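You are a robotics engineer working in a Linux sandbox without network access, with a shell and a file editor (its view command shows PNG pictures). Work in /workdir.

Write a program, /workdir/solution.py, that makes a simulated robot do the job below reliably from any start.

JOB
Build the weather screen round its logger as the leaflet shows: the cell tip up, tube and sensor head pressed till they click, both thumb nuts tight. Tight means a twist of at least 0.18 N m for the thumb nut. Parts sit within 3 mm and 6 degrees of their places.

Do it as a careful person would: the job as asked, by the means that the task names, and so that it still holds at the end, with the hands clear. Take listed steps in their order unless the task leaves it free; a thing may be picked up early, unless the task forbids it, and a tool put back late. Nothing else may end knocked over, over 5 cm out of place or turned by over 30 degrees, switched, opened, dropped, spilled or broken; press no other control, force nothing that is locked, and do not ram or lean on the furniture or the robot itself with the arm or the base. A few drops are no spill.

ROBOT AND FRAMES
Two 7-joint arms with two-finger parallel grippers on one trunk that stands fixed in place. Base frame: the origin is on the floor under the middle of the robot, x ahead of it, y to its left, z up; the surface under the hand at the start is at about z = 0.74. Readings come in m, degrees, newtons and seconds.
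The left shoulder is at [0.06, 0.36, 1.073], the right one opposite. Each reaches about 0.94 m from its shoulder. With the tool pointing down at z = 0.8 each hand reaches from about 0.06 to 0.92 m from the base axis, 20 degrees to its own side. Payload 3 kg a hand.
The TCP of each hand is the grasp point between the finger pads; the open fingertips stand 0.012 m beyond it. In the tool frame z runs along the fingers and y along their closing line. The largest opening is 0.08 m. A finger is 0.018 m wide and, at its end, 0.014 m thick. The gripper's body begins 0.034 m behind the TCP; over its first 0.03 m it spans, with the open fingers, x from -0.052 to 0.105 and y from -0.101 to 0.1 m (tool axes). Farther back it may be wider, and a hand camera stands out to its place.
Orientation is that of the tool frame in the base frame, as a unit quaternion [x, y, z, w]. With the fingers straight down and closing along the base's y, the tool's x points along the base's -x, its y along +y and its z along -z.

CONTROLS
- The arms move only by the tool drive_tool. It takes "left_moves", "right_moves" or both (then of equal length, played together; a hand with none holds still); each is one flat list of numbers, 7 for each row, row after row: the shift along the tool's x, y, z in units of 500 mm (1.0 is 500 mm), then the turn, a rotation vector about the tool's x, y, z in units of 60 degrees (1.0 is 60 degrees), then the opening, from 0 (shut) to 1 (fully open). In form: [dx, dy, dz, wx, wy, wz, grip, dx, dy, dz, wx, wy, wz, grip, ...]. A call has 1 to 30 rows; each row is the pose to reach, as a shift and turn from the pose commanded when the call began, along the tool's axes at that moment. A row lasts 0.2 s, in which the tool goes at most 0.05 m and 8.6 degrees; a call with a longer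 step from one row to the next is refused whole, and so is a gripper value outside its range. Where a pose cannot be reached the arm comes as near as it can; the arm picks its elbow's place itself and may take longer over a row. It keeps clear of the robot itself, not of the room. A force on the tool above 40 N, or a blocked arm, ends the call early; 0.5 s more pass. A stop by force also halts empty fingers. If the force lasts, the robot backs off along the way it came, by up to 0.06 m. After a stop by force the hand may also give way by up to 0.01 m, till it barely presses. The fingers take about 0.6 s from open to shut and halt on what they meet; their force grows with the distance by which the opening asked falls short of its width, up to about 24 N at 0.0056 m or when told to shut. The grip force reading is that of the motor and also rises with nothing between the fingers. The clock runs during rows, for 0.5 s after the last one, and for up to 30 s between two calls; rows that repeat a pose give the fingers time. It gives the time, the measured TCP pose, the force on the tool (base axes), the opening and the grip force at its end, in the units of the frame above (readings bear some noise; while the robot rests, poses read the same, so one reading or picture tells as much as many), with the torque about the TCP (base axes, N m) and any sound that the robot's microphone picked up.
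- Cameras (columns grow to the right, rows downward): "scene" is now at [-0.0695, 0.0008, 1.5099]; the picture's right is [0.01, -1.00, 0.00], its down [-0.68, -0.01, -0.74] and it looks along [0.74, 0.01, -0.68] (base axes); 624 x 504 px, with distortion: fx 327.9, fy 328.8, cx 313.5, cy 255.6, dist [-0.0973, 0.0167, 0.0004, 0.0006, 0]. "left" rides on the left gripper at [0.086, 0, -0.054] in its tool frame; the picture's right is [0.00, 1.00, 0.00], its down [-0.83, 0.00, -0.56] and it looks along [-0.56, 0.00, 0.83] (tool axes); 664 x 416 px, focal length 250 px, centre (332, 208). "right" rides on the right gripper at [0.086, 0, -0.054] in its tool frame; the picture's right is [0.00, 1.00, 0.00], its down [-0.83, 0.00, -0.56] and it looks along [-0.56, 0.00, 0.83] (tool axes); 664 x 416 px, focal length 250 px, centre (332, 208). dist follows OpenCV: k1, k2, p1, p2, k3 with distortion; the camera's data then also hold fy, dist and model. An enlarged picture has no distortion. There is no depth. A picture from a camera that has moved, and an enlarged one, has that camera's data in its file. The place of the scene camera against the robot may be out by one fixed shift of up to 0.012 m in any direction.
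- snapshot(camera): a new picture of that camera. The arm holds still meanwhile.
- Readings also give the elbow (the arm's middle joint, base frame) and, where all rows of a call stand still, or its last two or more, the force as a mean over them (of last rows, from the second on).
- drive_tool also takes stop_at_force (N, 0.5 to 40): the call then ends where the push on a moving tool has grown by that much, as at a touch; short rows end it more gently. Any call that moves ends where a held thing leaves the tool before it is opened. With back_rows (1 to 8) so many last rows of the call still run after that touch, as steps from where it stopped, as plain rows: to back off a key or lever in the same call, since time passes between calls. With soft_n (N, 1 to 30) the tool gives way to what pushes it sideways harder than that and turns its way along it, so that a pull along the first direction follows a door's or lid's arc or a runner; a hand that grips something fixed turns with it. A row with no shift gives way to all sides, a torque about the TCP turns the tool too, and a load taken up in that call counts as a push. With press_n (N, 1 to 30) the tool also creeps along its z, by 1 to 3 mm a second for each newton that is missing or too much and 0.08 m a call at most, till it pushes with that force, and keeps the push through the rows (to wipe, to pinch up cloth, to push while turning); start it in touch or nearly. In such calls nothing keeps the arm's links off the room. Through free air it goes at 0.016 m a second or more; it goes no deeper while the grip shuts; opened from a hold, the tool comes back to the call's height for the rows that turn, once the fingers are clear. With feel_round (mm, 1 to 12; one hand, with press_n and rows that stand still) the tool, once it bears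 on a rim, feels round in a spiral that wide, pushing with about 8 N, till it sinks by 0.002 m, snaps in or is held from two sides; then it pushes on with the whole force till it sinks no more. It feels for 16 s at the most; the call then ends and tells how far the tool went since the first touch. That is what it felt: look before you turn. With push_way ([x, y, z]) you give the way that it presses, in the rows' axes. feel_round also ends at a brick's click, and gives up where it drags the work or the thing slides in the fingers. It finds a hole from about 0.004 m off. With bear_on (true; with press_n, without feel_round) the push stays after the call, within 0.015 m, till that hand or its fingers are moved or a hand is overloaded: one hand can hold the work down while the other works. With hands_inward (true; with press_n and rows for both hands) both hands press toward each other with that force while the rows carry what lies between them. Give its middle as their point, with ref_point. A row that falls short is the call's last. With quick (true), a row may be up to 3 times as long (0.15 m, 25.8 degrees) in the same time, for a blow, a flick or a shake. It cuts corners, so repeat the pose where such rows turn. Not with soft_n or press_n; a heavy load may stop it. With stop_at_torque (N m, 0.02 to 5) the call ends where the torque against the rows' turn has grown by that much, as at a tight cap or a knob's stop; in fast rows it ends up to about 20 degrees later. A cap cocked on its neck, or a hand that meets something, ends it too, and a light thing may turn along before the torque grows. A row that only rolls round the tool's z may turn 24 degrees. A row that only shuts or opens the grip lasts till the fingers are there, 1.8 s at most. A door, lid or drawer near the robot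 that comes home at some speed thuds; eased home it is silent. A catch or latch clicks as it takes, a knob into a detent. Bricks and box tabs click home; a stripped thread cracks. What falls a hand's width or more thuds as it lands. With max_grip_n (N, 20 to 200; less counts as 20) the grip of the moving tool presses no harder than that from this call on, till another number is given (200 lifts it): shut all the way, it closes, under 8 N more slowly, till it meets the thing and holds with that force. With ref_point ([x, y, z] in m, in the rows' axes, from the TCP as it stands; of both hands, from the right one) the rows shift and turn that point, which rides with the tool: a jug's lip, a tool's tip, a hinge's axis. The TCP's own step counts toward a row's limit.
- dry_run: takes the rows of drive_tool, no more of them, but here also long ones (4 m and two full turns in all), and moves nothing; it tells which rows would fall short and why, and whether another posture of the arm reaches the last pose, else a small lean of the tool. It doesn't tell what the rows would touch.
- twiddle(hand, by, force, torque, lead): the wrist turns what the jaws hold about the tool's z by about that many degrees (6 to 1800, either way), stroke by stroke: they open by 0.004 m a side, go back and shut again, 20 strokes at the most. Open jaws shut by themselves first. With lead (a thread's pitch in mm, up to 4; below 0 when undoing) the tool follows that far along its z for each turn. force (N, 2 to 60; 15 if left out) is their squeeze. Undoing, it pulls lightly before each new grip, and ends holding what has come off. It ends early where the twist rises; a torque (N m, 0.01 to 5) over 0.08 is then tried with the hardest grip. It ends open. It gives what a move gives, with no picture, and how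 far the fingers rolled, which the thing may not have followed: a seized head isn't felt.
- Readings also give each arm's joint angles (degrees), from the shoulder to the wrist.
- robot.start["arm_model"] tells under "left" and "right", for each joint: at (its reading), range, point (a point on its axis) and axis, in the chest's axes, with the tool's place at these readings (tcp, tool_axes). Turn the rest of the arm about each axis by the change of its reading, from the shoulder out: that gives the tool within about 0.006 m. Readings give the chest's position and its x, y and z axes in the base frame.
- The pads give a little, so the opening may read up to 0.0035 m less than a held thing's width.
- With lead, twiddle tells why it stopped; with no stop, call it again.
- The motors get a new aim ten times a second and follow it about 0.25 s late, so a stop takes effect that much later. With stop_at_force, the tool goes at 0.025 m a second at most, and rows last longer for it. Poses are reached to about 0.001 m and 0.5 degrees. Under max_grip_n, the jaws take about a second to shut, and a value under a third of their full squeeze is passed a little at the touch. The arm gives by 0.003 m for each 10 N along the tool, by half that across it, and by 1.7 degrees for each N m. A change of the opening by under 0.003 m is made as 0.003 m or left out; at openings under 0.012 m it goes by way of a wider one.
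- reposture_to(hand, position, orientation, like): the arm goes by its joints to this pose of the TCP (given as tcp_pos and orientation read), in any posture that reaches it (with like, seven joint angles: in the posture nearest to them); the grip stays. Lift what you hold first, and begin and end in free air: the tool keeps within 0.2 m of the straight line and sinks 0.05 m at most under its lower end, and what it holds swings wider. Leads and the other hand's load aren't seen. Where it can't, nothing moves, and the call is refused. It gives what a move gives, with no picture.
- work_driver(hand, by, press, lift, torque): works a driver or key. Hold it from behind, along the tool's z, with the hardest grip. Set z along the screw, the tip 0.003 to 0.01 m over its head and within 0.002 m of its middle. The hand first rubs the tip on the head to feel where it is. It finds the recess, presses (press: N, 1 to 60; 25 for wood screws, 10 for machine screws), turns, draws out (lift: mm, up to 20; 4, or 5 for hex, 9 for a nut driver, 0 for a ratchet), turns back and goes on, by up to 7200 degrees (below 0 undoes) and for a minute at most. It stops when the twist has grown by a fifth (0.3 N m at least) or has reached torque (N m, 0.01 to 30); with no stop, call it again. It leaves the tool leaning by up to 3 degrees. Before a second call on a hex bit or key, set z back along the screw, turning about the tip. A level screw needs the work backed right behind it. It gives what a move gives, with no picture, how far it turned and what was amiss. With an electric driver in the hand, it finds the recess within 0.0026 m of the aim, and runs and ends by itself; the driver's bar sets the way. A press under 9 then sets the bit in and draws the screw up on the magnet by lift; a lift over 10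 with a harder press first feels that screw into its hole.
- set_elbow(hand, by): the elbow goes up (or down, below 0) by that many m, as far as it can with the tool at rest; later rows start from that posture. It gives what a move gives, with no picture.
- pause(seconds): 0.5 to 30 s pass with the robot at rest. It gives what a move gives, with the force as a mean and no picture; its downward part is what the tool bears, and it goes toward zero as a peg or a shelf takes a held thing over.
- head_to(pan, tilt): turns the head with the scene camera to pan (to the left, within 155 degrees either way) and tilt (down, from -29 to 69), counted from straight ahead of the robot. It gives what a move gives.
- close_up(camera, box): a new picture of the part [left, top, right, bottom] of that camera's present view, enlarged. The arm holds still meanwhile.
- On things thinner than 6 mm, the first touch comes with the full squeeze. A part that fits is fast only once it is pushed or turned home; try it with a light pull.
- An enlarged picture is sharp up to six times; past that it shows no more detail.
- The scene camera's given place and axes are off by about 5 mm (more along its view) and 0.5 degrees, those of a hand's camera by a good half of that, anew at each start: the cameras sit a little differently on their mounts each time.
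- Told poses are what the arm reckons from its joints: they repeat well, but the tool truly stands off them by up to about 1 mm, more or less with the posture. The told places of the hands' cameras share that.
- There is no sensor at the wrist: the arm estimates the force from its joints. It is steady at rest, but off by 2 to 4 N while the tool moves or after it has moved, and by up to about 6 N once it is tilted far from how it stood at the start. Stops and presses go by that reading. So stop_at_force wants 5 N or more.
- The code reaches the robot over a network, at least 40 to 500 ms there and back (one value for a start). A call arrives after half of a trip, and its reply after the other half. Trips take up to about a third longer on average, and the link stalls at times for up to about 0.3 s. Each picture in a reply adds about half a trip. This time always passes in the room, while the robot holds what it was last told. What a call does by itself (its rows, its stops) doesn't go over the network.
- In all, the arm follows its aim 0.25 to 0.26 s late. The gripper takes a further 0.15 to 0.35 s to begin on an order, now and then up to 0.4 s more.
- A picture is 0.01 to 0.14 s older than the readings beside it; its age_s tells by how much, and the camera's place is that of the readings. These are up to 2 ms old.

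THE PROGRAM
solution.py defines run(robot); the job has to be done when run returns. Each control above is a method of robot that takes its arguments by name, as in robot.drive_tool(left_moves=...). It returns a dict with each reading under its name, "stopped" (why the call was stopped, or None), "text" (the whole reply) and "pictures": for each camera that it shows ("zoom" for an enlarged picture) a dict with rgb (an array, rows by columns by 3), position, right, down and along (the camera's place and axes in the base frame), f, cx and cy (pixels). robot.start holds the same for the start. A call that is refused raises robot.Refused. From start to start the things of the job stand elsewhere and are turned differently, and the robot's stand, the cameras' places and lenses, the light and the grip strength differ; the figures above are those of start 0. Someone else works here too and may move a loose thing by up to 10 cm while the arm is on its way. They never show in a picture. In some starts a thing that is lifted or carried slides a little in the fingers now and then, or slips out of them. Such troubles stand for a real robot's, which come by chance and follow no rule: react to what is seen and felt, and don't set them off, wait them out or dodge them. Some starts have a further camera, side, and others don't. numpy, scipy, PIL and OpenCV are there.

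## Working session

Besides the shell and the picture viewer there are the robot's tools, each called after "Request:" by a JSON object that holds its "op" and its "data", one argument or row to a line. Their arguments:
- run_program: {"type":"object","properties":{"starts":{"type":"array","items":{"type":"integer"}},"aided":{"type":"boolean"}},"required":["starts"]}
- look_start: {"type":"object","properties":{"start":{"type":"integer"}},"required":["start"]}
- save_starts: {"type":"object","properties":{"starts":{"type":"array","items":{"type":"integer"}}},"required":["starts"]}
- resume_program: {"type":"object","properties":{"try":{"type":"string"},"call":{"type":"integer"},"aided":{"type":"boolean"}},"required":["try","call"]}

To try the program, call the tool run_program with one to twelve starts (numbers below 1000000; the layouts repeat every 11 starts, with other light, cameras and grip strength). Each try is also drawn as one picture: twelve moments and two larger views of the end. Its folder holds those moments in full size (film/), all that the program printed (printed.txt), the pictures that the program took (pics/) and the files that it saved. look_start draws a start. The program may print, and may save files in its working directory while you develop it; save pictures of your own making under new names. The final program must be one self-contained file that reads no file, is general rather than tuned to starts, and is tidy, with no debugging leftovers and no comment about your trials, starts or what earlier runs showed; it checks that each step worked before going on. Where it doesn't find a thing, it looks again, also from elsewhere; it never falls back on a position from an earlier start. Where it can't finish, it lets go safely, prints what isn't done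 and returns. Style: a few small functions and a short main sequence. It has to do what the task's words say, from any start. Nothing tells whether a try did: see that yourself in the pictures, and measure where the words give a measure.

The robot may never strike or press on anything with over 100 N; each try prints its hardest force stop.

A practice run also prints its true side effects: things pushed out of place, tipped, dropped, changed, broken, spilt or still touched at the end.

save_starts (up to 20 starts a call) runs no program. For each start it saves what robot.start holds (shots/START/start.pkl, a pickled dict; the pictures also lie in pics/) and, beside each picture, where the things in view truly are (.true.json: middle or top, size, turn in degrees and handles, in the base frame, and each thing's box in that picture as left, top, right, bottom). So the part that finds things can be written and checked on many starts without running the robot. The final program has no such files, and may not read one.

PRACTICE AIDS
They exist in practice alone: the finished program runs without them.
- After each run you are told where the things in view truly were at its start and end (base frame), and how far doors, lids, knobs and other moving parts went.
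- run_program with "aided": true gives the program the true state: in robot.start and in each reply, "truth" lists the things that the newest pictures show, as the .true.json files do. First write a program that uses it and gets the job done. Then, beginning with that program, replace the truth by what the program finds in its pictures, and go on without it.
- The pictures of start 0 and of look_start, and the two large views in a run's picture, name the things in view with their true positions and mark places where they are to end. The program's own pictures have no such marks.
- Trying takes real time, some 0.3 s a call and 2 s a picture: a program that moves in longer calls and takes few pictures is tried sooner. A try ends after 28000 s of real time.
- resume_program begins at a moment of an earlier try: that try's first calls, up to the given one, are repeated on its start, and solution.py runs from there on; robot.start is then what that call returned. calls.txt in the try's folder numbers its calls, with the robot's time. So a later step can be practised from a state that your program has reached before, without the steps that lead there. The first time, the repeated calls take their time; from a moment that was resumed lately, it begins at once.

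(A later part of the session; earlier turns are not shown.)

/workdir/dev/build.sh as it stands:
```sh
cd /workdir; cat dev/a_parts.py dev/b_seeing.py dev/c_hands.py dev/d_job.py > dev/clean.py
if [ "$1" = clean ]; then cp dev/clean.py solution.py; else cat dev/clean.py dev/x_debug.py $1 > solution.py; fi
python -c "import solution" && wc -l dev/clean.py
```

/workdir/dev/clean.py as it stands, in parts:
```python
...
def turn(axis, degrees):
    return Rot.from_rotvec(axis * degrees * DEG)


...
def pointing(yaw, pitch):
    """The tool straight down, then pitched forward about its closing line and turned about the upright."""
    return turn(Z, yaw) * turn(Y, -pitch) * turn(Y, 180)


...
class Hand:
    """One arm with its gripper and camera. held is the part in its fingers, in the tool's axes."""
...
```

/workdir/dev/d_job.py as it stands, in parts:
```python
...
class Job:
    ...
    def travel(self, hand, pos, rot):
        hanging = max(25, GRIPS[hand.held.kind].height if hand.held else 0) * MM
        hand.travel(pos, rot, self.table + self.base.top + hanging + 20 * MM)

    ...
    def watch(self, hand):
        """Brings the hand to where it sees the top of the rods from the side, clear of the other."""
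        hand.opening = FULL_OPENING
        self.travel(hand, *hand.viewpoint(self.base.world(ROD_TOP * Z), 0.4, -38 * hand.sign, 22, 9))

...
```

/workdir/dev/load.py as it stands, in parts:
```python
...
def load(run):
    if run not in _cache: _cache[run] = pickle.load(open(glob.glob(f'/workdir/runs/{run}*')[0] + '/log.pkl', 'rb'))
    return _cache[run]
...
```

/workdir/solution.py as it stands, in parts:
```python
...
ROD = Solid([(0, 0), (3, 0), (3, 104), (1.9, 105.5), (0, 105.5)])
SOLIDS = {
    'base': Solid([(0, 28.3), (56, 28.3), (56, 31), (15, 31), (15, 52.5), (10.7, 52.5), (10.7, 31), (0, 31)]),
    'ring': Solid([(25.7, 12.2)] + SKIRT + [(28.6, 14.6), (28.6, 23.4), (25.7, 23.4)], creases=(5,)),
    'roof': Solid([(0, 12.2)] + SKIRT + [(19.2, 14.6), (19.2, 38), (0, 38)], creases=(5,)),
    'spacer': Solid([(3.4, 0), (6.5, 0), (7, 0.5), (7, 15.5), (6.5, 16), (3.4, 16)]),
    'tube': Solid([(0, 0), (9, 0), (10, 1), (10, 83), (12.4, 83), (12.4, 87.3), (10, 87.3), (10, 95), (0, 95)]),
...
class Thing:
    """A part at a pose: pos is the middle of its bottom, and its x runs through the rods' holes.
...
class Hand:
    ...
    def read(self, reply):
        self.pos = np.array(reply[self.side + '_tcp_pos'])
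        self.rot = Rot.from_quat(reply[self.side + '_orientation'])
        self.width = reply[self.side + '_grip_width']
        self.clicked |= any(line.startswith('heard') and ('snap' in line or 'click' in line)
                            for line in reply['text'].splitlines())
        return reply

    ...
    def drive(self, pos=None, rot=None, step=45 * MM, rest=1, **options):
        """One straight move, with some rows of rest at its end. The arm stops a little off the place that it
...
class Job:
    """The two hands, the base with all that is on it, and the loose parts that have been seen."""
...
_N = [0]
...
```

Request:
{"op": "run_program", "data": {
  "starts": [33,34,35,37,38,40,41,42]
}}

```text
start 33: the program ran to its end; ended at 578 s after 403 calls; force stops 0; side effects: none; picture: runs/016_start33/film.png
truly, at the start (base frame, m): screen base middle [0.764, -0.023, 0.808], turned -74.0 degrees; louvre ring middle [0.648, 0.175, 0.752], turned -85.0 degrees; louvre ring middle [0.671, 0.38, 0.752], turned -109.0 degrees; louvre ring middle [0.82, 0.162, 0.752], turned -72.0 degrees; louvre ring middle [0.86, 0.354, 0.752], turned -105.0 degrees; screen roof middle [0.806, -0.226, 0.759], turned -79.0 degrees; spacer middle [0.603, -0.176, 0.757], turned -87.0 degrees; spacer middle [0.606, -0.226, 0.757], turned -87.0 degrees; spacer middle [0.61, -0.276, 0.757], turned -87.0 degrees; spacer middle [0.613, -0.326, 0.757], turned -87.0 degrees; spacer middle [0.616, -0.375, 0.757], turned -87.0 degrees; spacer middle [0.653, -0.173, 0.757], turned -87.0 degrees; spacer middle [0.656, -0.223, 0.757], turned -87.0 degrees; spacer middle [0.659, -0.273, 0.757], turned -87.0 degrees; spacer middle [0.662, -0.323, 0.757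], turned -87.0 degrees; spacer middle [0.665, -0.372, 0.757], turned -87.0 degrees
truly, at the end (base frame, m): screen base middle [0.764, -0.023, 0.808], turned -74.0 degrees; louvre ring middle [0.763, -0.022, 0.805], turned -74.0 degrees; louvre ring middle [0.673, 0.379, 0.752], turned -109.0 degrees; louvre ring middle [0.764, -0.022, 0.787], turned -75.0 degrees; louvre ring middle [0.764, -0.022, 0.823], turned -75.0 degrees; screen roof middle [0.806, -0.226, 0.759], turned -79.0 degrees; spacer middle [0.776, -0.064, 0.779], turned -101.0 degrees; spacer middle [0.775, -0.064, 0.797], turned -88.0 degrees; spacer middle [0.775, -0.064, 0.816], turned -87.0 degrees; spacer middle [0.775, -0.064, 0.834], turned -89.0 degrees; spacer middle [0.616, -0.375, 0.757], turned -87.0 degrees; spacer middle [0.752, 0.019, 0.779], turned -87.0 degrees; spacer middle [0.752, 0.019, 0.797], turned -86.0 degrees; spacer middle [0.753, 0.018, 0.816], turned -87.0 degrees; spacer middle [0.753, 0.018, 0.834], turned -87.0 degrees; spacer middle [0.665, -0.372, 0.757], turned -87.0 degrees
Not done: the base is not where it was
cpu 33 ['SETBACK the left hand did not get where it was sent (None) call 355', 'SETBACK the left hand did not get where it was sent (None) call 391', 'SETBACK the base is not where it was call 403']

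start 34: the program ran to its end; ended at 795 s after 476 calls; force stops 0; side effects: none; picture: runs/016_start34/film.png
truly, at the start (base frame, m): screen base middle [0.779, -0.007, 0.808], turned -94.0 degrees; louvre ring middle [0.675, 0.17, 0.752], turned -82.0 degrees; louvre ring middle [0.659, 0.364, 0.752], turned -94.0 degrees; louvre ring middle [0.866, 0.174, 0.752], turned -73.0 degrees; louvre ring middle [0.826, 0.351, 0.752], turned -78.0 degrees; screen roof middle [0.807, -0.198, 0.759], turned -79.0 degrees; spacer middle [0.634, -0.134, 0.757], turned -94.0 degrees; spacer middle [0.63, -0.184, 0.757], turned -94.0 degrees; spacer middle [0.626, -0.234, 0.757], turned -94.0 degrees; spacer middle [0.622, -0.283, 0.757], turned -94.0 degrees; spacer middle [0.618, -0.333, 0.757], turned -94.0 degrees; spacer middle [0.683, -0.138, 0.757], turned -94.0 degrees; spacer middle [0.68, -0.188, 0.757], turned -94.0 degrees; spacer middle [0.676, -0.237, 0.757], turned -94.0 degrees; spacer middle [0.672, -0.287, 0.757], turned -94.0 degrees; spacer middle [0.668, -0.337, 0.757], turned -94.0 degrees
truly, at the end (base frame, m): screen base middle [0.779, -0.007, 0.808], turned -94.0 degrees; louvre ring middle [0.78, -0.006, 0.805], turned -94.0 degrees; louvre ring middle [0.779, -0.006, 0.841], turned -95.0 degrees; louvre ring middle [0.779, -0.006, 0.787], turned -94.0 degrees; louvre ring middle [0.78, -0.006, 0.823], turned -94.0 degrees; screen roof middle [0.779, -0.007, 0.867], turned -93.0 degrees; spacer middle [0.776, -0.049, 0.779], turned -105.0 degrees; spacer middle [0.776, -0.049, 0.797], turned -87.0 degrees; spacer middle [0.776, -0.049, 0.816], turned -88.0 degrees; spacer middle [0.776, -0.049, 0.834],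 turned -88.0 degrees; spacer middle [0.776, -0.049, 0.852], turned -166.0 degrees; spacer middle [0.782, 0.036, 0.779], turned -91.0 degrees; spacer middle [0.783, 0.036, 0.797], turned -88.0 degrees; spacer middle [0.783, 0.036, 0.816], turned -87.0 degrees; spacer middle [0.782, 0.036, 0.834], turned -88.0 degrees; spacer middle [0.783, 0.036, 0.852], turned -27.0 degrees
Not done: the base is not where it was
cpu 37 ['SETBACK the base is not where it was call 450', 'SETBACK the base is not where it was call 456', 'SETBACK the base is not where it was call 476']

start 35: the program ran to its end; ended at 920 s after 568 calls; force stops 0; side effects: none; picture: runs/016_start35/film.png
truly, at the start (base frame, m): screen base middle [0.745, -0.023, 0.808], turned -98.0 degrees; louvre ring middle [0.665, 0.161, 0.752], turned -89.0 degrees; louvre ring middle [0.676, 0.346, 0.752], turned -96.0 degrees; louvre ring middle [0.896, 0.171, 0.752], turned -69.0 degrees; louvre ring middle [0.854, 0.384, 0.752], turned -100.0 degrees; screen roof middle [0.85, -0.205, 0.759], turned -106.0 degrees; spacer middle [0.603, -0.189, 0.757], turned -89.0 degrees; spacer middle [0.604, -0.239, 0.757], turned -89.0 degrees; spacer middle [0.605, -0.289, 0.757], turned -89.0 degrees; spacer middle [0.606, -0.339, 0.757], turned -89.0 degrees; spacer middle [0.607, -0.389, 0.757], turned -89.0 degrees; spacer middle [0.653, -0.188, 0.757], turned -89.0 degrees; spacer middle [0.654, -0.238, 0.757], turned -89.0 degrees; spacer middle [0.655, -0.288, 0.757], turned -89.0 degrees; spacer middle [0.656, -0.338, 0.757], turned -89.0 degrees; spacer middle [0.657, -0.388, 0.757], turned -89.0 degrees
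truly, at the end (base frame, m): screen base middle [0.744, -0.023, 0.808], turned -97.0 degrees; louvre ring middle [0.744, -0.024, 0.787], turned -98.0 degrees; louvre ring middle [0.744, -0.024, 0.824], turned -98.0 degrees; louvre ring middle [0.744, -0.024, 0.805], turned -97.0 degrees; louvre ring middle [0.744, -0.023, 0.842], turned -97.0 degrees; screen roof middle [0.744, -0.022, 0.868], turned -98.0 degrees; spacer middle [0.738, -0.065, 0.779], turned -89.0 degrees; spacer middle [0.739, -0.066, 0.797], turned -88.0 degrees; spacer middle [0.739, -0.066, 0.816], turned -89.0 degrees; spacer middle [0.739, -0.066, 0.834], turned -88.0 degrees; spacer middle [0.75, 0.019, 0.779], turned -89.0 degrees; spacer middle [0.749, 0.019, 0.797], turned -89.0 degrees; spacer middle [0.75, 0.019, 0.816], turned -88.0 degrees; spacer middle [0.75, 0.019, 0.834], turned -89.0 degrees; spacer middle [0.75, 0.02, 0.853], turned -22.0 degrees; logger cell middle [0.744, -0.023, 0.863], turned -81.0 degrees
Not done: the base is not where it was
cpu 42 ['SETBACK the spacer did not go on call 410', 'SETBACK the spacer slipped out of the fingers call 412', 'SETBACK the base is not where it was call 556', 'SETBACK the base is not where it was call 562', 'SETBACK the base is not where it was call 568']

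start 37: the program ran to its end; ended at 574 s after 377 calls; force stops 0; side effects: screen louvre is still touched; picture: runs/016_start37/film.png
truly, at the start (base frame, m): screen base middle [0.744, -0.012, 0.808], turned -79.0 degrees; louvre ring middle [0.647, 0.179, 0.752], turned -88.0 degrees; louvre ring middle [0.668, 0.364, 0.752], turned -122.0 degrees; louvre ring middle [0.835, 0.158, 0.752], turned -89.0 degrees; louvre ring middle [0.877, 0.33, 0.752], turned -103.0 degrees; screen roof middle [0.846, -0.205, 0.759], turned -105.0 degrees; spacer middle [0.625, -0.188, 0.757], turned -85.0 degrees; spacer middle [0.629, -0.238, 0.757], turned -85.0 degrees; spacer middle [0.634, -0.288, 0.757], turned -85.0 degrees; spacer middle [0.639, -0.337, 0.757], turned -85.0 degrees; spacer middle [0.643, -0.387, 0.757], turned -85.0 degrees; spacer middle [0.675, -0.183, 0.757], turned -85.0 degrees; spacer middle [0.679, -0.233, 0.757], turned -85.0 degrees; spacer middle [0.684, -0.283, 0.757], turned -85.0 degrees; spacer middle [0.688, -0.333, 0.757], turned -85.0 degrees; spacer middle [0.693, -0.383, 0.757], turned -85.0 degrees
truly, at the end (base frame, m): screen base middle [0.744, -0.012, 0.808], turned -79.0 degrees; louvre ring middle [0.744, -0.012, 0.805], turned -79.0 degrees; louvre ring middle [0.736, 0.036, 0.903], turned -83.0 degrees; louvre ring middle [0.744, -0.012, 0.787], turned -79.0 degrees; louvre ring middle [0.743, -0.012, 0.823], turned -79.0 degrees; screen roof middle [0.846, -0.205, 0.759], turned -105.0 degrees; spacer middle [0.752, -0.055, 0.779], turned -87.0 degrees; spacer middle [0.752, -0.054, 0.797], turned -93.0 degrees; spacer middle [0.752, -0.055, 0.834], turned -84.0 degrees; spacer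 middle [0.643, -0.387, 0.757], turned -85.0 degrees; spacer middle [0.735, 0.03, 0.779], turned -89.0 degrees; spacer middle [0.736, 0.03, 0.797], turned -87.0 degrees; spacer middle [0.735, 0.03, 0.816], turned -86.0 degrees; spacer middle [0.735, 0.03, 0.834], turned -91.0 degrees; spacer middle [0.693, -0.383, 0.757], turned -85.0 degrees; logger cell middle [0.785, -0.367, 0.761], turned -76.0 degrees
Not done: the left hand did not get where it was sent (None)
cpu 44 ['SETBACK the ring slipped out of the fingers call 215', 'SETBACK the left hand did not get where it was sent (None) call 305', 'SETBACK the left hand did not get where it was sent (None) call 341', 'SETBACK the left hand did not get where it was sent (None) call 377']

start 38: the program ran to its end; ended at 501 s after 327 calls; force stops 0; side effects: screen louvre is still touched; picture: runs/016_start38/film.png
truly, at the start (base frame, m): screen base middle [0.746, -0.009, 0.808], turned -89.0 degrees; louvre ring middle [0.658, 0.167, 0.752], turned -76.0 degrees; louvre ring middle [0.673, 0.339, 0.752], turned -93.0 degrees; louvre ring middle [0.84, 0.164, 0.752], turned -75.0 degrees; louvre ring middle [0.869, 0.375, 0.752], turned -79.0 degrees; screen roof middle [0.791, -0.255, 0.759], turned -90.0 degrees; spacer middle [0.617, -0.209, 0.757], turned -91.0 degrees; spacer middle [0.616, -0.259, 0.757], turned -91.0 degrees; spacer middle [0.615, -0.309, 0.757], turned -91.0 degrees; spacer middle [0.614, -0.359, 0.757], turned -91.0 degrees; spacer middle [0.613, -0.409, 0.757], turned -91.0 degrees; spacer middle [0.667, -0.21, 0.757], turned -91.0 degrees; spacer middle [0.666, -0.26, 0.757], turned -91.0 degrees; spacer middle [0.665, -0.31, 0.757], turned -91.0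 degrees; spacer middle [0.664, -0.36, 0.757], turned -91.0 degrees; spacer middle [0.663, -0.41, 0.757], turned -91.0 degrees
truly, at the end (base frame, m): screen base middle [0.746, -0.009, 0.808], turned -89.0 degrees; louvre ring middle [0.746, -0.009, 0.805], turned -89.0 degrees; louvre ring middle [0.747, 0.004, 0.907], turned -89.0 degrees; louvre ring middle [0.746, -0.008, 0.787], turned -89.0 degrees; louvre ring middle [0.869, 0.375, 0.752], turned -79.0 degrees; screen roof middle [0.791, -0.255, 0.759], turned -90.0 degrees; spacer middle [0.747, -0.052, 0.779], turned -90.0 degrees; spacer middle [0.747, -0.051, 0.797], turned -90.0 degrees; spacer middle [0.746, -0.052, 0.816], turned -91.0 degrees; spacer middle [0.614, -0.359, 0.757], turned -91.0 degrees; spacer middle [0.613, -0.409, 0.757], turned -91.0 degrees; spacer middle [0.745, 0.034, 0.779], turned -91.0 degrees; spacer middle [0.745, 0.034, 0.797], turned -91.0 degrees; spacer middle [0.745, 0.034, 0.816], turned -91.0 degrees; spacer middle [0.664, -0.36, 0.757], turned -91.0 degrees; spacer middle [0.663, -0.41, 0.757], turned -91.0 degrees
Not done: the left hand did not get where it was sent (None)
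cpu 46 ['SETBACK the ring slipped out of the fingers call 157', 'SETBACK the left hand did not get where it was sent (None) call 255', 'SETBACK the left hand did not get where it was sent (None) call 291', 'SETBACK the left hand did not get where it was sent (None) call 327']

start 40: the program ran to its end; ended at 680 s after 434 calls; force stops 0; side effects: screen louvre is still touched; picture: runs/016_start40/film.png
truly, at the start (base frame, m): screen base middle [0.746, -0.01, 0.808], turned -84.0 degrees; louvre ring middle [0.675, 0.17, 0.752], turned -82.0 degrees; louvre ring middle [0.688, 0.368, 0.752], turned -90.0 degrees; louvre ring middle [0.845, 0.17, 0.752], turned -70.0 degrees; louvre ring middle [0.851, 0.389, 0.752], turned -76.0 degrees; screen roof middle [0.859, -0.219, 0.759], turned -81.0 degrees; spacer middle [0.656, -0.15, 0.757], turned -97.0 degrees; spacer middle [0.651, -0.199, 0.757], turned -97.0 degrees; spacer middle [0.645, -0.249, 0.757], turned -97.0 degrees; spacer middle [0.639, -0.299, 0.757], turned -97.0 degrees; spacer middle [0.633, -0.348, 0.757], turned -97.0 degrees; spacer middle [0.706, -0.155, 0.757], turned -97.0 degrees; spacer middle [0.7, -0.205, 0.757], turned -97.0 degrees; spacer middle [0.695, -0.255, 0.757], turned -97.0 degrees; spacer middle [0.689, -0.304, 0.757], turned -97.0 degrees; spacer middle [0.683, -0.354, 0.757], turned -97.0 degrees
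truly, at the end (base frame, m): screen base middle [0.746, -0.009, 0.808], turned -84.0 degrees; louvre ring middle [0.746, -0.009, 0.787], turned -84.0 degrees; louvre ring middle [0.745, -0.009, 0.823], turned -84.0 degrees; louvre ring middle [0.746, -0.01, 0.805], turned -84.0 degrees; louvre ring middle [0.75, 0.01, 0.905], turned -83.0 degrees; screen roof middle [0.859, -0.219, 0.759], turned -81.0 degrees; spacer middle [0.75, -0.052, 0.779], turned -80.0 degrees; spacer middle [0.751, -0.052, 0.797], turned -89.0 degrees; spacer middle [0.75, -0.052, 0.816], turned -89.0 degrees; spacer middle [0.75, -0.053, 0.834], turned -88.0 degrees; spacer middle [0.633, -0.349, 0.757], turned -97.0 degrees; spacer middle [0.741, 0.034, 0.779], turned -88.0 degrees; spacer middle [0.741, 0.033, 0.797], turned -90.0 degrees; spacer middle [0.74, 0.034, 0.816], turned -89.0 degrees; spacer middle [0.741, 0.034, 0.834], turned -89.0 degrees; spacer middle [0.683, -0.355, 0.757], turned -97.0 degrees
Not done: the left hand did not get where it was sent (None)
cpu 47 ['SETBACK the spacer did not go on call 152', 'SETBACK the left hand did not get where it was sent (None) call 360', 'SETBACK the left hand did not get where it was sent (None) call 396', 'SETBACK the left hand did not get where it was sent (None) call 434']

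start 41: the program ran to its end; ended at 475 s after 335 calls; force stops 0; side effects: screen louvre is still touched; picture: runs/016_start41/film.png
truly, at the start (base frame, m): screen base middle [0.743, -0.029, 0.808], turned -89.0 degrees; louvre ring middle [0.645, 0.143, 0.752], turned -78.0 degrees; louvre ring middle [0.689, 0.347, 0.752], turned -91.0 degrees; louvre ring middle [0.839, 0.16, 0.752], turned -90.0 degrees; louvre ring middle [0.912, 0.32, 0.752], turned -80.0 degrees; screen roof middle [0.818, -0.226, 0.759], turned -60.0 degrees; spacer middle [0.627, -0.169, 0.757], turned -91.0 degrees; spacer middle [0.626, -0.219, 0.757], turned -91.0 degrees; spacer middle [0.626, -0.269, 0.757], turned -91.0 degrees; spacer middle [0.626, -0.319, 0.757], turned -91.0 degrees; spacer middle [0.625, -0.369, 0.757], turned -91.0 degrees; spacer middle [0.677, -0.17, 0.757], turned -91.0 degrees; spacer middle [0.676, -0.22, 0.757], turned -91.0 degrees; spacer middle [0.676, -0.27, 0.757], turned -91.0 degrees; spacer middle [0.676, -0.32, 0.757], turned -91.0 degrees; spacer middle [0.675, -0.37, 0.757], turned -91.0 degrees
truly, at the end (base frame, m): screen base middle [0.743, -0.029, 0.808], turned -89.0 degrees; louvre ring middle [0.743, -0.028, 0.787], turned -89.0 degrees; louvre ring middle [0.744, -0.021, 0.906], turned -89.0 degrees; louvre ring middle [0.742, -0.028, 0.805], turned -89.0 degrees; louvre ring middle [0.912, 0.32, 0.752], turned -80.0 degrees; screen roof middle [0.818, -0.226, 0.759], turned -60.0 degrees; spacer middle [0.743, -0.072, 0.779], turned -90.0 degrees; spacer middle [0.744, -0.072, 0.797], turned -90.0 degrees; spacer middle [0.743, -0.072, 0.816], turned -91.0 degrees; spacer middle [0.626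, -0.319, 0.757], turned -91.0 degrees; spacer middle [0.625, -0.369, 0.757], turned -91.0 degrees; spacer middle [0.742, 0.014, 0.779], turned -90.0 degrees; spacer middle [0.742, 0.014, 0.797], turned -90.0 degrees; spacer middle [0.742, 0.015, 0.816], turned -90.0 degrees; spacer middle [0.676, -0.319, 0.757], turned -91.0 degrees; spacer middle [0.675, -0.369, 0.757], turned -91.0 degrees
Not done: the left hand did not get where it was sent (None)
cpu 35 ['SETBACK the left hand did not get where it was sent (None) call 255', 'SETBACK the left hand did not get where it was sent (None) call 295', 'SETBACK the left hand did not get where it was sent (None) call 335']

start 42: the program ran to its end; ended at 1212 s after 584 calls; force stops 0; side effects: none; picture: runs/016_start42/film.png
truly, at the start (base frame, m): screen base middle [0.754, -0.026, 0.808], turned -102.0 degrees; louvre ring middle [0.671, 0.172, 0.752], turned -92.0 degrees; louvre ring middle [0.656, 0.35, 0.752], turned -105.0 degrees; louvre ring middle [0.839, 0.171, 0.752], turned -69.0 degrees; louvre ring middle [0.85, 0.378, 0.752], turned -101.0 degrees; screen roof middle [0.913, -0.172, 0.759], turned -89.0 degrees; spacer middle [0.646, -0.201, 0.757], turned -100.0 degrees; spacer middle [0.638, -0.25, 0.757], turned -100.0 degrees; spacer middle [0.629, -0.299, 0.757], turned -100.0 degrees; spacer middle [0.621, -0.349, 0.757], turned -100.0 degrees; spacer middle [0.613, -0.398, 0.757], turned -100.0 degrees; spacer middle [0.695, -0.209, 0.757], turned -100.0 degrees; spacer middle [0.687, -0.258, 0.757], turned -100.0 degrees; spacer middle [0.679, -0.308, 0.757], turned -100.0 degrees; spacer middle [0.67, -0.357, 0.757], turned -100.0 degrees; logger tube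 middle [0.89, -0.443, 0.796], turned -77.0 degrees
truly, at the end (base frame, m): screen base middle [0.754, -0.026, 0.808], turned -101.0 degrees; louvre ring middle [0.754, -0.025, 0.787], turned -101.0 degrees; louvre ring middle [0.753, -0.026, 0.824], turned -101.0 degrees; louvre ring middle [0.754, -0.026, 0.805], turned -101.0 degrees; louvre ring middle [0.753, -0.026, 0.842], turned -102.0 degrees; screen roof middle [0.754, -0.025, 0.868], turned -102.0 degrees; spacer middle [0.745, -0.068, 0.779], turned -90.0 degrees; spacer middle [0.762, 0.016, 0.779], turned -93.0 degrees; thumb nut middle [0.762, 0.016, 0.882], turned -125.0 degrees; thumb nut middle [0.745, -0.068, 0.882], turned -117.0 degrees; spacer board middle [0.654, -0.303, 0.747], turned -100.0 degrees; logger board middle [0.832, -0.425, 0.753], turned -77.0 degrees
The weather screen is built.
cpu 56 ['SETBACK the ring slipped out of the fingers call 104', 'SETBACK the nut slipped out of the fingers call 480']
```

```bash
cd /workdir; python dev/brief.py 016
```

```text
== 016_start33
0 spacer #41: p fit10:sigq0.35 s(-4,-1,3) fit14:sigq0.43 s L9.3>3.5 fit18:sigq0.47 s(-3,0,1) fit22:sigq0.41 s L9.5>2.7 fit26:sigq0.41 s(3,-0,-1) s(-4,0,1) s(8,0,-0) s | 2 ring #106: p fit52:sigq0.44 s | 3 spacer #126: p s fit63:sigq0.41 s fit67:sigq0.38 s(-3,0,2) s(3,-0,-1) L9.3>6.3 s | 4 spacer #163: p fit82:sigq0.33 s(-3,1,1) s fit90:sigq0.40 s s L34.3>1.9 s s | 6 spacer #222: p s L35.7>13.8 s L9.1>6.1 s | 9 spacer #296: p s s s | 10 spacer #322: p fit160:sigq0.49 s | 11 ring #341: p 
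     SETBACK the left hand did not get where it was sent (None) call 355 L20.0>12.1 fit164:locq0.41 survey survey survey survey | 11 ring #379: p 
     SETBACK the left hand did not get where it was sent (None) call 391 L20.0>11.5 fit166:locq0.33 
     SETBACK the base is not where it was call 403
== 016_start34
0 spacer #41: p s h-1.0 | 11 ring #264: p sy1.7 L28.5>13.6 s(3,2,0)y2.1 s | 12 tube #294: p s(3,-0,1) snap | 14 head #334: p s snap | 17 roof #392: p sy-2.3 | 18 nut #447: fit164:locq0.36 
     SETBACK the base is not where it was call 450 fit165:locq0.38 
     SETBACK the base is not where it was call 456 fit166:locq0.42 survey survey survey survey | 18 nut #474: fit167:locq0.39 
     SETBACK the base is not where it was call 476
== 016_start35
2 ring #80: p s h-1.0 | 7 spacer #179: p fit61:sigq0.40 s(-4,-0,2) s(3,0,0) s L35.4>3.1 s L35.2>2.8 s L34.8>2.8 s s | 12 tube #309: p s(2,-1,1) snap | 14 head #353: p s snap | 15 spacer #373: p s s L27.1>9.5 s L8.7>5.6 s L28.5>10.7 s L28.3>9.7 
     SETBACK the spacer did not go on call 410 thud 
     SETBACK the spacer slipped out of the fingers call 412 fit162:locq0.45 survey survey survey survey | 18 nut #530: fit206:locq0.41 480 480 480 480 281T | 19 nut #553: fit212:locq0.33 
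     SETBACK the base is not where it was call 556 fit213:locq0.33 
     SETBACK the base is not where it was call 562 fit214:locq0.34 
     SETBACK the base is not where it was call 568
== 016_start37
2 ring #80: p sy-1.6 | 8 ring #205: p thud 
     SETBACK the ring slipped out of the fingers call 215 survey survey survey survey | 11 ring #291: p 
     SETBACK the left hand did not get where it was sent (None) call 305 L20.0>12.1 survey survey survey survey | 11 ring #329: p 
     SETBACK the left hand did not get where it was sent (None) call 341 L20.0>11.4 survey survey survey survey | 11 ring #365: p 
     SETBACK the left hand did not get where it was sent (None) call 377
== 016_start38
2 ring #82: p s(2,-0,1) s | 4 spacer #128: p s(2,-1,0) | 5 ring #147: p thud 
     SETBACK the ring slipped out of the fingers call 157 survey survey survey survey | 6 spacer #193: p fit66:sigq0.42 s(3,-2,-1) s s | 7 spacer #219: p s(3,-0,-2) s | 8 ring #241: p 
     SETBACK the left hand did not get where it was sent (None) call 255 L20.0>11.9 survey survey survey survey | 8 ring #279: p 
     SETBACK the left hand did not get where it was sent (None) call 291 L20.0>8.1 survey survey survey survey | 8 ring #315: p 
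     SETBACK the left hand did not get where it was sent (None) call 327
== 016_start40
1 spacer #60: p s L34.5>11.4 s s s | 3 spacer #113: p s L8.5>2.7 s L9.1>3.9 s L8.6>4.2 s L9.0>4.7 
     SETBACK the spacer did not go on call 152 L20.0>12.7 survey survey survey survey | 6 spacer #238: p s L9.1>5.1 s L35.2>30.8 | 8 ring #285: p fit102:staq0.49 s | 11 ring #345: p 
     SETBACK the left hand did not get where it was sent (None) call 360 L20.0>11.8 fit124:locq0.44 survey survey survey survey | 11 ring #384: p 
     SETBACK the left hand did not get where it was sent (None) call 396 L20.0>11.6 survey survey survey survey | 11 ring #422: p 
     SETBACK the left hand did not get where it was sent (None) call 434
== 016_start41
0 spacer #40: p fit12:sigq0.43 s fit16:sigq0.48 s L34.6>1.9 s L35.1>1.9 s L35.2>1.1 s s | 1 spacer #87: p s fit43:sigq0.39 s(-3,0,0) s(4,-0,-0) fit51:sigq0.49 s | 8 ring #236: p slow 
     SETBACK the left hand did not get where it was sent (None) call 255 L20.0>12.1 survey survey survey survey | 8 ring #279: p slow 
     SETBACK the left hand did not get where it was sent (None) call 295 L20.0>12.5 survey survey survey survey | 8 ring #319: p slow 
     SETBACK the left hand did not get where it was sent (None) call 335
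== 016_start42
0 spacer #41: p s L34.9>12.4 s | 2 ring #88: p fit26:staq0.03 survey p thud 
     SETBACK the ring slipped out of the fingers call 104 survey survey survey survey | 2 ring #122: p s(1,-0,-3)y-1.6 fit37:sigq0.49 s | 9 spacer #268: p fit94:sigq0.48 s s s | 12 tube #333: p s(3,-0,1) s snap h-0.9 | 13 cell #358: p s s L8.3>5.8 | 14 head #379: p s snap | 15 spacer #399: p s s s s L8.8>5.7 s | 16 spacer #432: p s s L27.1>25.1 | 18 nut #473: p 
     SETBACK the nut slipped out of the fingers call 480 survey survey survey survey | 18 nut #538: fit209:locq0.49 480 480 480 480 280T | 19 nut #559: fit215:locq0.40 480 480 480 480 242T
```

```bash
cd /workdir && for r in 33 37 38 40 41; do echo "== $r"; grep -B3 -m1 "SETBACK the left" runs/016_start$r/log.txt | cut -c1-330 | grep -v "lower"; grep -B8 -m1 "SETBACK the left" runs/016_start$r/log.txt | grep plan | tail -1; done; for r in 37 38 42; do echo "== $r"; grep -B4 "slipped" runs/016_start$r/log.txt | cut -c1-200; grep -A6 "slipped" runs/016_start$r/log.txt | grep survey | tail -1| tr ' ' '\n' | grep -E "ring|nut" | tr '\n' ' '; done
```

```text
== 33
 472.4  plan ring [671.9 380.3 739.7] tilt [0. 0.] yaw 71.0 ('left', '(-48,10)', '(-14,10)')
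 481.2   fit163 v[99] standing q=0.80 ring [670.7 381.5 741.4] tilt [0. 0.] yaw 71.0
 494.8 SETBACK the left hand did not get where it was sent (None) call 355
 472.4  plan ring [671.9 380.3 739.7] tilt [0. 0.] yaw 71.0 ('left', '(-48,10)', '(-14,10)')
== 37
 428.9  plan ring [669.5 364.2 740.7] tilt [0. 0.] yaw 58.1 ('left', '(-0,15)', '(43,15)')
 437.3   fit95 v[70] standing q=0.75 ring [667.8 363.9 741.8] tilt [0. 0.] yaw 58.1
 450.1 SETBACK the left hand did not get where it was sent (None) call 305
 428.9  plan ring [669.5 364.2 740.7] tilt [0. 0.] yaw 58.1 ('left', '(-0,15)', '(43,15)')
== 38
 352.6  plan ring [673.7 340.1 739.9] tilt [0. 0.] yaw 87.3 ('left', '(-32,10)', '(-28,10)')
 361.3   fit88 v[66] standing q=0.73 ring [672.3 339.7 740.5] tilt [0. 0.] yaw 87.3
 374.5 SETBACK the left hand did not get where it was sent (None) call 255
 352.6  plan ring [673.7 340.1 739.9] tilt [0. 0.] yaw 87.3 ('left', '(-32,10)', '(-28,10)')
== 40
 521.0  plan ring [850.7 387.6 739.7] tilt [0. 0.] yaw -76.8 ('left', '(-16,10)', '(-22,10)')
 530.9   fit123 v[84] standing q=0.53 ring [850.9 388.4 742.6] tilt [0. 0.] yaw -76.8
 544.8 SETBACK the left hand did not get where it was sent (None) call 360
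 521.0  plan ring [850.7 387.6 739.7] tilt [0. 0.] yaw -76.8 ('left', '(-16,10)', '(-22,10)')
== 41
 328.3   fit96 v[63] standing q=0.77 ring [689.  347.4 739.7] tilt [0. 0.] yaw 89.0
 341.1   slowmove left [739.5 -21.3 928.6] ['#248 [-1.6  7.1  1.5] [-0.2  0.2 -0.6]', '#249 [-2.1  6.9  1.3] [-0.3  0.2 -0.4]', '#250 [-2.1  6.8  1.3] [-0.3  0.2 -0.4]', '#251 [-2.1  6.8  1.3] [-0.3  0.2 -0.4]']
 344.3 SETBACK the left hand did not get where it was sent (None) call 255
 318.5  plan ring [690.5 346.3 739.8] tilt [0. 0.] yaw 89.0 ('left', '(-32,15)', '(-30,15)')
== 37
 292.9  plan ring [878.1 329.6 739.7] tilt [0. 0.] yaw 76.5 ('left', '(16,15)', '(41,15)')
 302.1   fit72 v[51] standing q=0.77 ring [876.9 330.2 741.7] tilt [0. 0.] yaw 76.5
 305.0   lower 10.9 -> 10.4
 309.8    #215 left [877.  329.6 927. ] w 13.9 F [0.3, 0.0, -0.1] ['heard: thud', 'stopped in row 5 (left hand): the held thing left the tool; the commanded pose is now the measured one']
 309.8 SETBACK the ring slipped out of the fingers call 215
nut(893,-342,748) nut(839,-355,748) ring(669,364,741) ring(882,330,741) == 38
 212.7  plan ring [658.7 167.1 739.4] tilt [0. 0.] yaw -76.1 ('left', '(-16,10)', '(-29,10)')
 220.1   fit53 v[41] standing q=0.75 ring [657.3 167.5 740.3] tilt [0. 0.] yaw -76.1
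 223.3   lower 12.6 -> 12.8
 228.2    #157 left [656.8 167.4 927.5] w 0.0 F [-0.7, 0.7, 0.4] ['heard: thud', 'stopped in row 4 (left hand): the held thing left the tool; the commanded pose is now the measured one']
 228.2 SETBACK the ring slipped out of the fingers call 157
nut(890,-370,748) nut(834,-372,748) ring(660,166,739) ring(674,340,740) ring(869,375,740) == 42
 151.8  plan ring [622.9 129.9 740.6] tilt [0. 0.] yaw 87.6 ('left', '(32,15)', '(22,15)')
 159.5   fit27 v[27] standing q=0.73 ring [622.  130.9 741.7] tilt [0. 0.] yaw 87.6
 162.9   lower 12.3 -> 12.4
 168.0    #104 left [622.2 131.6 928.5] w 45.6 F [-0.6, 0.0, 1.7] ['heard: thud', 'stopped in row 5 (left hand): the held thing left the tool; the commanded pose is now the measured one']
 168.0 SETBACK the ring slipped out of the fingers call 104
--
 717.8  plan nut [ 826.8 -396.4  748.7] tilt [0. 0.] yaw 0.0 ('right', '(-0,15)', '(-0,15)')
 723.0   fit189 v[122] standing q=0.74 nut [ 826.8 -395.7  749.4] tilt [0. 0.] yaw 0.0
 726.5   lower 18.0 -> 18.2
 729.1    #480 right [ 826.9 -395.7  817.4] w 0.0 F [-0.2, 0.1, 0.4] ['stopped in row 4 (right hand): the held thing left the tool; the commanded pose is now the measured one']
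 729.1 SETBACK the nut slipped out of the fingers call 480
nut(827,-397,749) nut(881,-384,749) 
```

```bash
cd /workdir && cat > dev/mkresume.py <<'EOF'
# mkresume.py RUN CALL [extra.py] : builds solution.py that goes on from the STEP that began at that call
import pickle, sys, glob, os, base64
log = pickle.load(open(glob.glob(f'/workdir/runs/{sys.argv[1]}*')[0] + '/log.pkl', 'rb'))
call = int(sys.argv[2]); key = max(k for k in log['states'] if k <= call); st = log['states'][key]
st['hands'] = [(m, w, e, g.as_quat(), o) for m, w, e, g, o in st['hands']]
def plain(x):
    if hasattr(x, 'tolist'): return x.tolist()
    if isinstance(x, (list, tuple)): return [plain(y) for y in x]
    if isinstance(x, dict): return {k: plain(v) for k, v in x.items()}
    return x
open('/workdir/dev/_resume.py', 'w').write(f'''
_ST = {plain(st)!r}
_N[0] = {call}
def _unpack(t): return Thing(t[0], t[1], Rot.from_quat(t[2]), [(SOLIDS.get(n, ROD), np.array(at)) for n, at in t[3]])
def _job(robot):
    robot.start['pictures'] = {{s: robot.snapshot(camera=s)['pictures'][s] for s in ('left', 'right')}}
    job = Job(robot); job.base = _unpack(_ST['base']); job.loose = [_unpack(t) for t in _ST['loose']]
    for h, (m, w, e, g, o) in zip(job.hands, _ST['hands']):
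        h.mount, h.white, h.eye, h.gaze = np.array(m), np.array(w), np.array(e), Rot.from_quat(g)
        h.opening = h.width if robot.start[h.side + '_grasp_force'] < 5 else 0
    return job, _ST['step']
''' + (open(sys.argv[3]).read() if len(sys.argv) > 3 else ''))
os.system('sh /workdir/dev/build.sh dev/_resume.py'); print('state of call', key, 'step', st['step'])
EOF
cat > dev/r1.py <<'EOF'
def _run(robot):
    job, k = _job(robot)
    print({n: v for n, v in robot.start.items() if 'joint' in n or 'elbow' in n or 'tcp_pos' in n})
    h = job.hands[1]
    d = h.rot.inv().apply([0, -0.04, 0]) / 0.5
    print(robot.dry_run(left_moves=[*d, 0, 0, 0, 0])['text'])
    r = h.drive(h.pos - 0.03 * Y); print(r['text'][:900])
EOF
python dev/mkresume.py 016_start41 251 dev/r1.py
```

```text
889 dev/clean.py
state of call 236 step 8
```

Request:
{"op": "resume_program", "data": {
  "try": "016_start41",
  "call": 251
}}

```text
start 41: the program ran to its end; ended at 342 s after 4 calls; force stops 0; side effects: screen louvre is still touched; picture: runs/017_start41/film.png
truly, at the start (base frame, m): screen base middle [0.743, -0.029, 0.808], turned -89.0 degrees; louvre ring middle [0.645, 0.143, 0.752], turned -78.0 degrees; louvre ring middle [0.689, 0.347, 0.752], turned -91.0 degrees; louvre ring middle [0.839, 0.16, 0.752], turned -90.0 degrees; louvre ring middle [0.912, 0.32, 0.752], turned -80.0 degrees; screen roof middle [0.818, -0.226, 0.759], turned -60.0 degrees; spacer middle [0.627, -0.169, 0.757], turned -91.0 degrees; spacer middle [0.626, -0.219, 0.757], turned -91.0 degrees; spacer middle [0.626, -0.269, 0.757], turned -91.0 degrees; spacer middle [0.626, -0.319, 0.757], turned -91.0 degrees; spacer middle [0.625, -0.369, 0.757], turned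 -91.0 degrees; spacer middle [0.677, -0.17, 0.757], turned -91.0 degrees; spacer middle [0.676, -0.22, 0.757], turned -91.0 degrees; spacer middle [0.676, -0.27, 0.757], turned -91.0 degrees; spacer middle [0.676, -0.32, 0.757], turned -91.0 degrees; spacer middle [0.675, -0.37, 0.757], turned -91.0 degrees
truly, at the end (base frame, m): screen base middle [0.743, -0.029, 0.808], turned -89.0 degrees; louvre ring middle [0.743, -0.028, 0.787], turned -89.0 degrees; louvre ring middle [0.739, -0.022, 0.911], turned -89.0 degrees; louvre ring middle [0.742, -0.028, 0.805], turned -89.0 degrees; louvre ring middle [0.912, 0.32, 0.752], turned -80.0 degrees; screen roof middle [0.818, -0.226, 0.759], turned -60.0 degrees; spacer middle [0.743, -0.072, 0.816], turned -91.0 degrees; spacer middle [0.626, -0.319, 0.757], turned -91.0 degrees; spacer middle [0.625, -0.369, 0.757], turned -91.0 degrees; spacer middle [0.742, 0.015, 0.816], turned -90.0 degrees; spacer middle [0.676, -0.319, 0.757], turned -91.0 degrees; spacer middle [0.675, -0.369, 0.757], turned -91.0 degrees; logger cell middle [0.783, -0.366, 0.761], turned -104.0 degrees; logger tube middle [0.873, -0.45, 0.796], turned -104.0 degrees; sensor head middle [0.783, -0.428, 0.76], turned -104.0 degrees; thumb nut middle [0.837, -0.379, 0.767], turned -104.0 degrees
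{'left_tcp_pos': [0.7394, -0.0213, 0.9282], 'left_joint angles': [163.7, -85.7, -90.1, 75.8, -93.3, 77.9, 30.2], 'left_elbow': [0.386, 0.3688, 1.097], 'right_tcp_pos': [0.5338, -0.1893, 1.0271], 'right_joint angles': [36.1, -12.3, -17.1, 146.1, 8.8, 25.2, -26.8], 'right_elbow': [0.0818, -0.374, 1.399], "left joints allow a turn about the tool's z of": [240.0, -80.0]}
left hand would fall short: row 1 (row 1: joint 1 at its end (1 is at the shoulder); short by 0.04 m and 0.0 degrees; another posture of the arm reaches the last pose)
t: 342.3
left_tcp_pos: [0.7394, -0.0213, 0.9282]
left_orientation: [0.257, 0.958, -0.033, 0.126]
left_ft_force: [-0.2, 1.0, -0.8]
left_ft_torque: [0.12, -0.01, 0.03]
left_grip_width: 0.0552
left_grasp_force: 35.7
left_joint angles: [163.7, -85.7, -90.1, 75.8, -93.3, 77.9, 30.2]
left_elbow: [0.386, 0.3688, 1.097]
left hand out of reach, approached as far as the arm can: row 1 (row 1: joint 1 at its end (1 is at the shoulder); short by 0.03 m and 0.0 degrees)
right_tcp_pos: [0.5337, -0.1893, 1.0271]
right_orientation: [-0.321, 0.928, 0.063, 0.18]
right_ft_force: [-0.7, -1.1, -0.4]
right_ft_torque: [0.01, -0.17, -0.14]
right_grip_width: 0.0796
right_grasp_force: 0.0
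right_joint angles: [36.1, -12.3, -17.1, 146.1, 8.8, 25.2, -26.8]
right_elbow: [0.0818, -0.374, 1.399]
left joints allow a turn about the tool's z of: [240.0, -80.0]
chest position: [-0.0, -0.0002, 1.0729]
chest axes: [[1.0, 0.0
cpu 0 []
```

```bash
cd /workdir && cat > dev/e9.py <<'EOF'
def _run(robot):
    job = Job(robot); job.base = Thing('base', [0.745, -0.02, 0.74], turn(Z, -90))
    R, L = job.hands
    last = {}
    old = Hand.read
    def read(self, reply): last.update(reply); return old(self, reply)
    Hand.read = read
    q = lambda h: np.round(last[h.side + '_joint angles']).astype(int).tolist()
    print(robot.start['arm_model']['left'] if 0 else '')
    for mode in ('none', 'elbow', 'repost'):
        for k in range(3):
            out = []
            job.travel(L, np.array([0.67 + 0.1 * k, 0.36 - 0.1 * k, 0.83]), pointing(-30, 12)); out.append(q(L))
            job.travel(L, np.array([0.745, -0.02, 0.93]), pointing(-28, 12)); out.append(q(L))
            if mode == 'elbow':
                t = last['t']; L.read(robot.set_elbow(hand='left', by=0.3)); out.append((round(last['t'] - t, 1), q(L)))
            job.watch(L); out.append(q(L))
            if mode == 'repost':
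                t = last['t']; p = L.pos
                L.read(robot.reposture_to(hand='left', position=L.pos.tolist(), orientation=L.rot.as_quat().tolist(), like=[0, 0, 0, 120, 0, 60, 0])); L.aim = L.pos
                out.append((round(last['t'] - t, 1), q(L), (L.pos - p) * 1000))
            print(mode, out)
EOF
sh dev/build.sh dev/e9.py; python -c "
import pickle,glob
s=pickle.load(open(glob.glob('shots/*/start.pkl')[0],'rb')); print(s['arm_model']['left'])" | cut -c1-1200
```

```text
889 dev/clean.py
{'at': [19.83, -7.46, 5.45, 133.77, 0.89, 53.6, 24.74], 'range': [[-164.0, 164.0], [-99.0, 99.0], [-164.0, 164.0], [6.0, 174.0], [-164.0, 164.0], [-33.0, 179.0], [-209.0, 119.0]], 'point': [[0.06, 0.36, 0.0], [0.06, 0.36, 0.0], [0.0214, 0.3739, 0.3133], [0.0954, 0.3389, 0.324], [0.4202, 0.188, 0.1629], [0.4202, 0.188, 0.1629], [0.5002, 0.1512, 0.0559]], 'axis': [[0.0, 0.0, -1.0], [0.3393, 0.9407, 0.0], [0.1221, -0.044, -0.9915], [0.4263, 0.9045, 0.0123], [-0.7317, 0.3368, 0.5926], [0.418, 0.9084, -0.0001], [-0.0008, 0.0005, 1.0]], 'slides': [False, False, False, False, False, False, False], 'tcp': [0.5003, 0.1511, -0.0441], 'tool_axes': [[-1.0, -0.0006, -0.0008], [-0.0006, 1.0, -0.0005], [0.0008, -0.0005, -1.0]]}
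```

Request:
{"op": "run_program", "data": {
  "starts": [41]
}}

```text
start 41: the program ran to its end; ended at 103 s after 51 calls; force stops 0; side effects: none; picture: runs/018_start41/film.png
truly, at the start (base frame, m): screen base middle [0.743, -0.029, 0.808], turned -89.0 degrees; louvre ring middle [0.645, 0.143, 0.752], turned -78.0 degrees; louvre ring middle [0.689, 0.347, 0.752], turned -91.0 degrees; louvre ring middle [0.839, 0.16, 0.752], turned -90.0 degrees; louvre ring middle [0.912, 0.32, 0.752], turned -80.0 degrees; screen roof middle [0.818, -0.226, 0.759], turned -60.0 degrees; spacer middle [0.627, -0.169, 0.757], turned -91.0 degrees; spacer middle [0.626, -0.219, 0.757], turned -91.0 degrees; spacer middle [0.626, -0.269, 0.757], turned -91.0 degrees; spacer middle [0.626, -0.319, 0.757], turned -91.0 degrees; spacer middle [0.625, -0.369, 0.757], turned -91.0 degrees; spacer middle [0.677, -0.17, 0.757], turned -91.0 degrees; spacer middle [0.676, -0.22, 0.757], turned -91.0 degrees; spacer middle [0.676, -0.27, 0.757], turned -91.0 degrees; spacer middle [0.676, -0.32, 0.757], turned -91.0 degrees; spacer middle [0.675, -0.37, 0.757], turned -91.0 degrees
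truly, at the end (base frame, m): screen base middle [0.743, -0.029, 0.808], turned -89.0 degrees; louvre ring middle [0.645, 0.143, 0.752], turned -78.0 degrees; louvre ring middle [0.689, 0.347, 0.752], turned -91.0 degrees; louvre ring middle [0.839, 0.16, 0.752], turned -90.0 degrees; louvre ring middle [0.912, 0.32, 0.752], turned -80.0 degrees; screen roof middle [0.818, -0.226, 0.759], turned -60.0 degrees; spacer middle [0.627, -0.169, 0.757], turned -91.0 degrees; spacer middle [0.626, -0.219, 0.757], turned -91.0 degrees; spacer middle [0.626, -0.269, 0.757], turned -91.0 degrees; spacer middle [0.626, -0.319, 0.757], turned -91.0 degrees; spacer middle [0.625, -0.369, 0.757], turned -91.0 degrees; spacer middle [0.677, -0.17, 0.757], turned -91.0 degrees; spacer middle [0.676, -0.22, 0.757], turned -91.0 degrees; spacer middle [0.676, -0.27, 0.757], turned -91.0 degrees; spacer middle [0.676, -0.32, 0.757], turned -91.0 degrees; spacer middle [0.675, -0.37, 0.757], turned -91.0 degrees

none [[-1, 29, 1, 121, 16, 20, -44], [30, 45, -1, 75, 2, 48, 0], [23, -8, 2, 142, 13, 25, -24]]
none [[12, 43, -5, 95, 15, 32, -33], [33, 45, -6, 76, 5, 47, -2], [31, -8, -6, 142, 10, 25, -22]]
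none [[18, 70, -9, 46, 15, 54, -22], [38, 46, -12, 76, 11, 48, -5], [37, -9, -13, 143, 8, 25, -21]]
elbow [[18, 30, -17, 120, 35, 24, -58], [43, 47, -20, 75, 19, 49, -8], (1.1, [36, 45, -9, 75, 9, 48, -3]), [33, -8, -9, 142, 9, 25, -21]]
elbow [[17, 44, -10, 95, 21, 32, -37], [39, 46, -14, 75, 13, 48, -6], (0.9, [39, 46, -14, 75, 13, 48, -6]), [39, -9, -15, 143, 7, 24, -20]]
elbow [[20, 71, -15, 45, 21, 55, -24], [43, 46, -19, 76, 18, 48, -8], (1.1, [35, 45, -8, 76, 7, 47, -3]), [31, -8, -6, 143, 10, 24, -22]]
repost [[13, 30, -12, 120, 30, 23, -54], [39, 46, -14, 75, 13, 48, -5], [41, -9, -17, 143, 7, 24, -20], (2.2, [-6, -9, 30, 142, 22, 26, -31], array([ 0.4, -0.4,  0.1]))]
repost [[-5, 44, 14, 96, -9, 31, -19], [19, 46, 14, 76, -13, 48, 7], [1, -9, 24, 142, 20, 26, -29], (1.0, [-5, -9, 30, 142, 21, 26, -30], array([ 0.1, -0.3,  0.3]))]
repost [[6, 71, 16, 46, -13, 54, -13], [18, 46, 16, 76, -15, 48, 8], [-2, -9, 27, 142, 20, 26, -30], (0.9, [-7, -9, 31, 142, 22, 26, -31], array([0.4, 0.1, 0.2]))]
cpu 0 []
```

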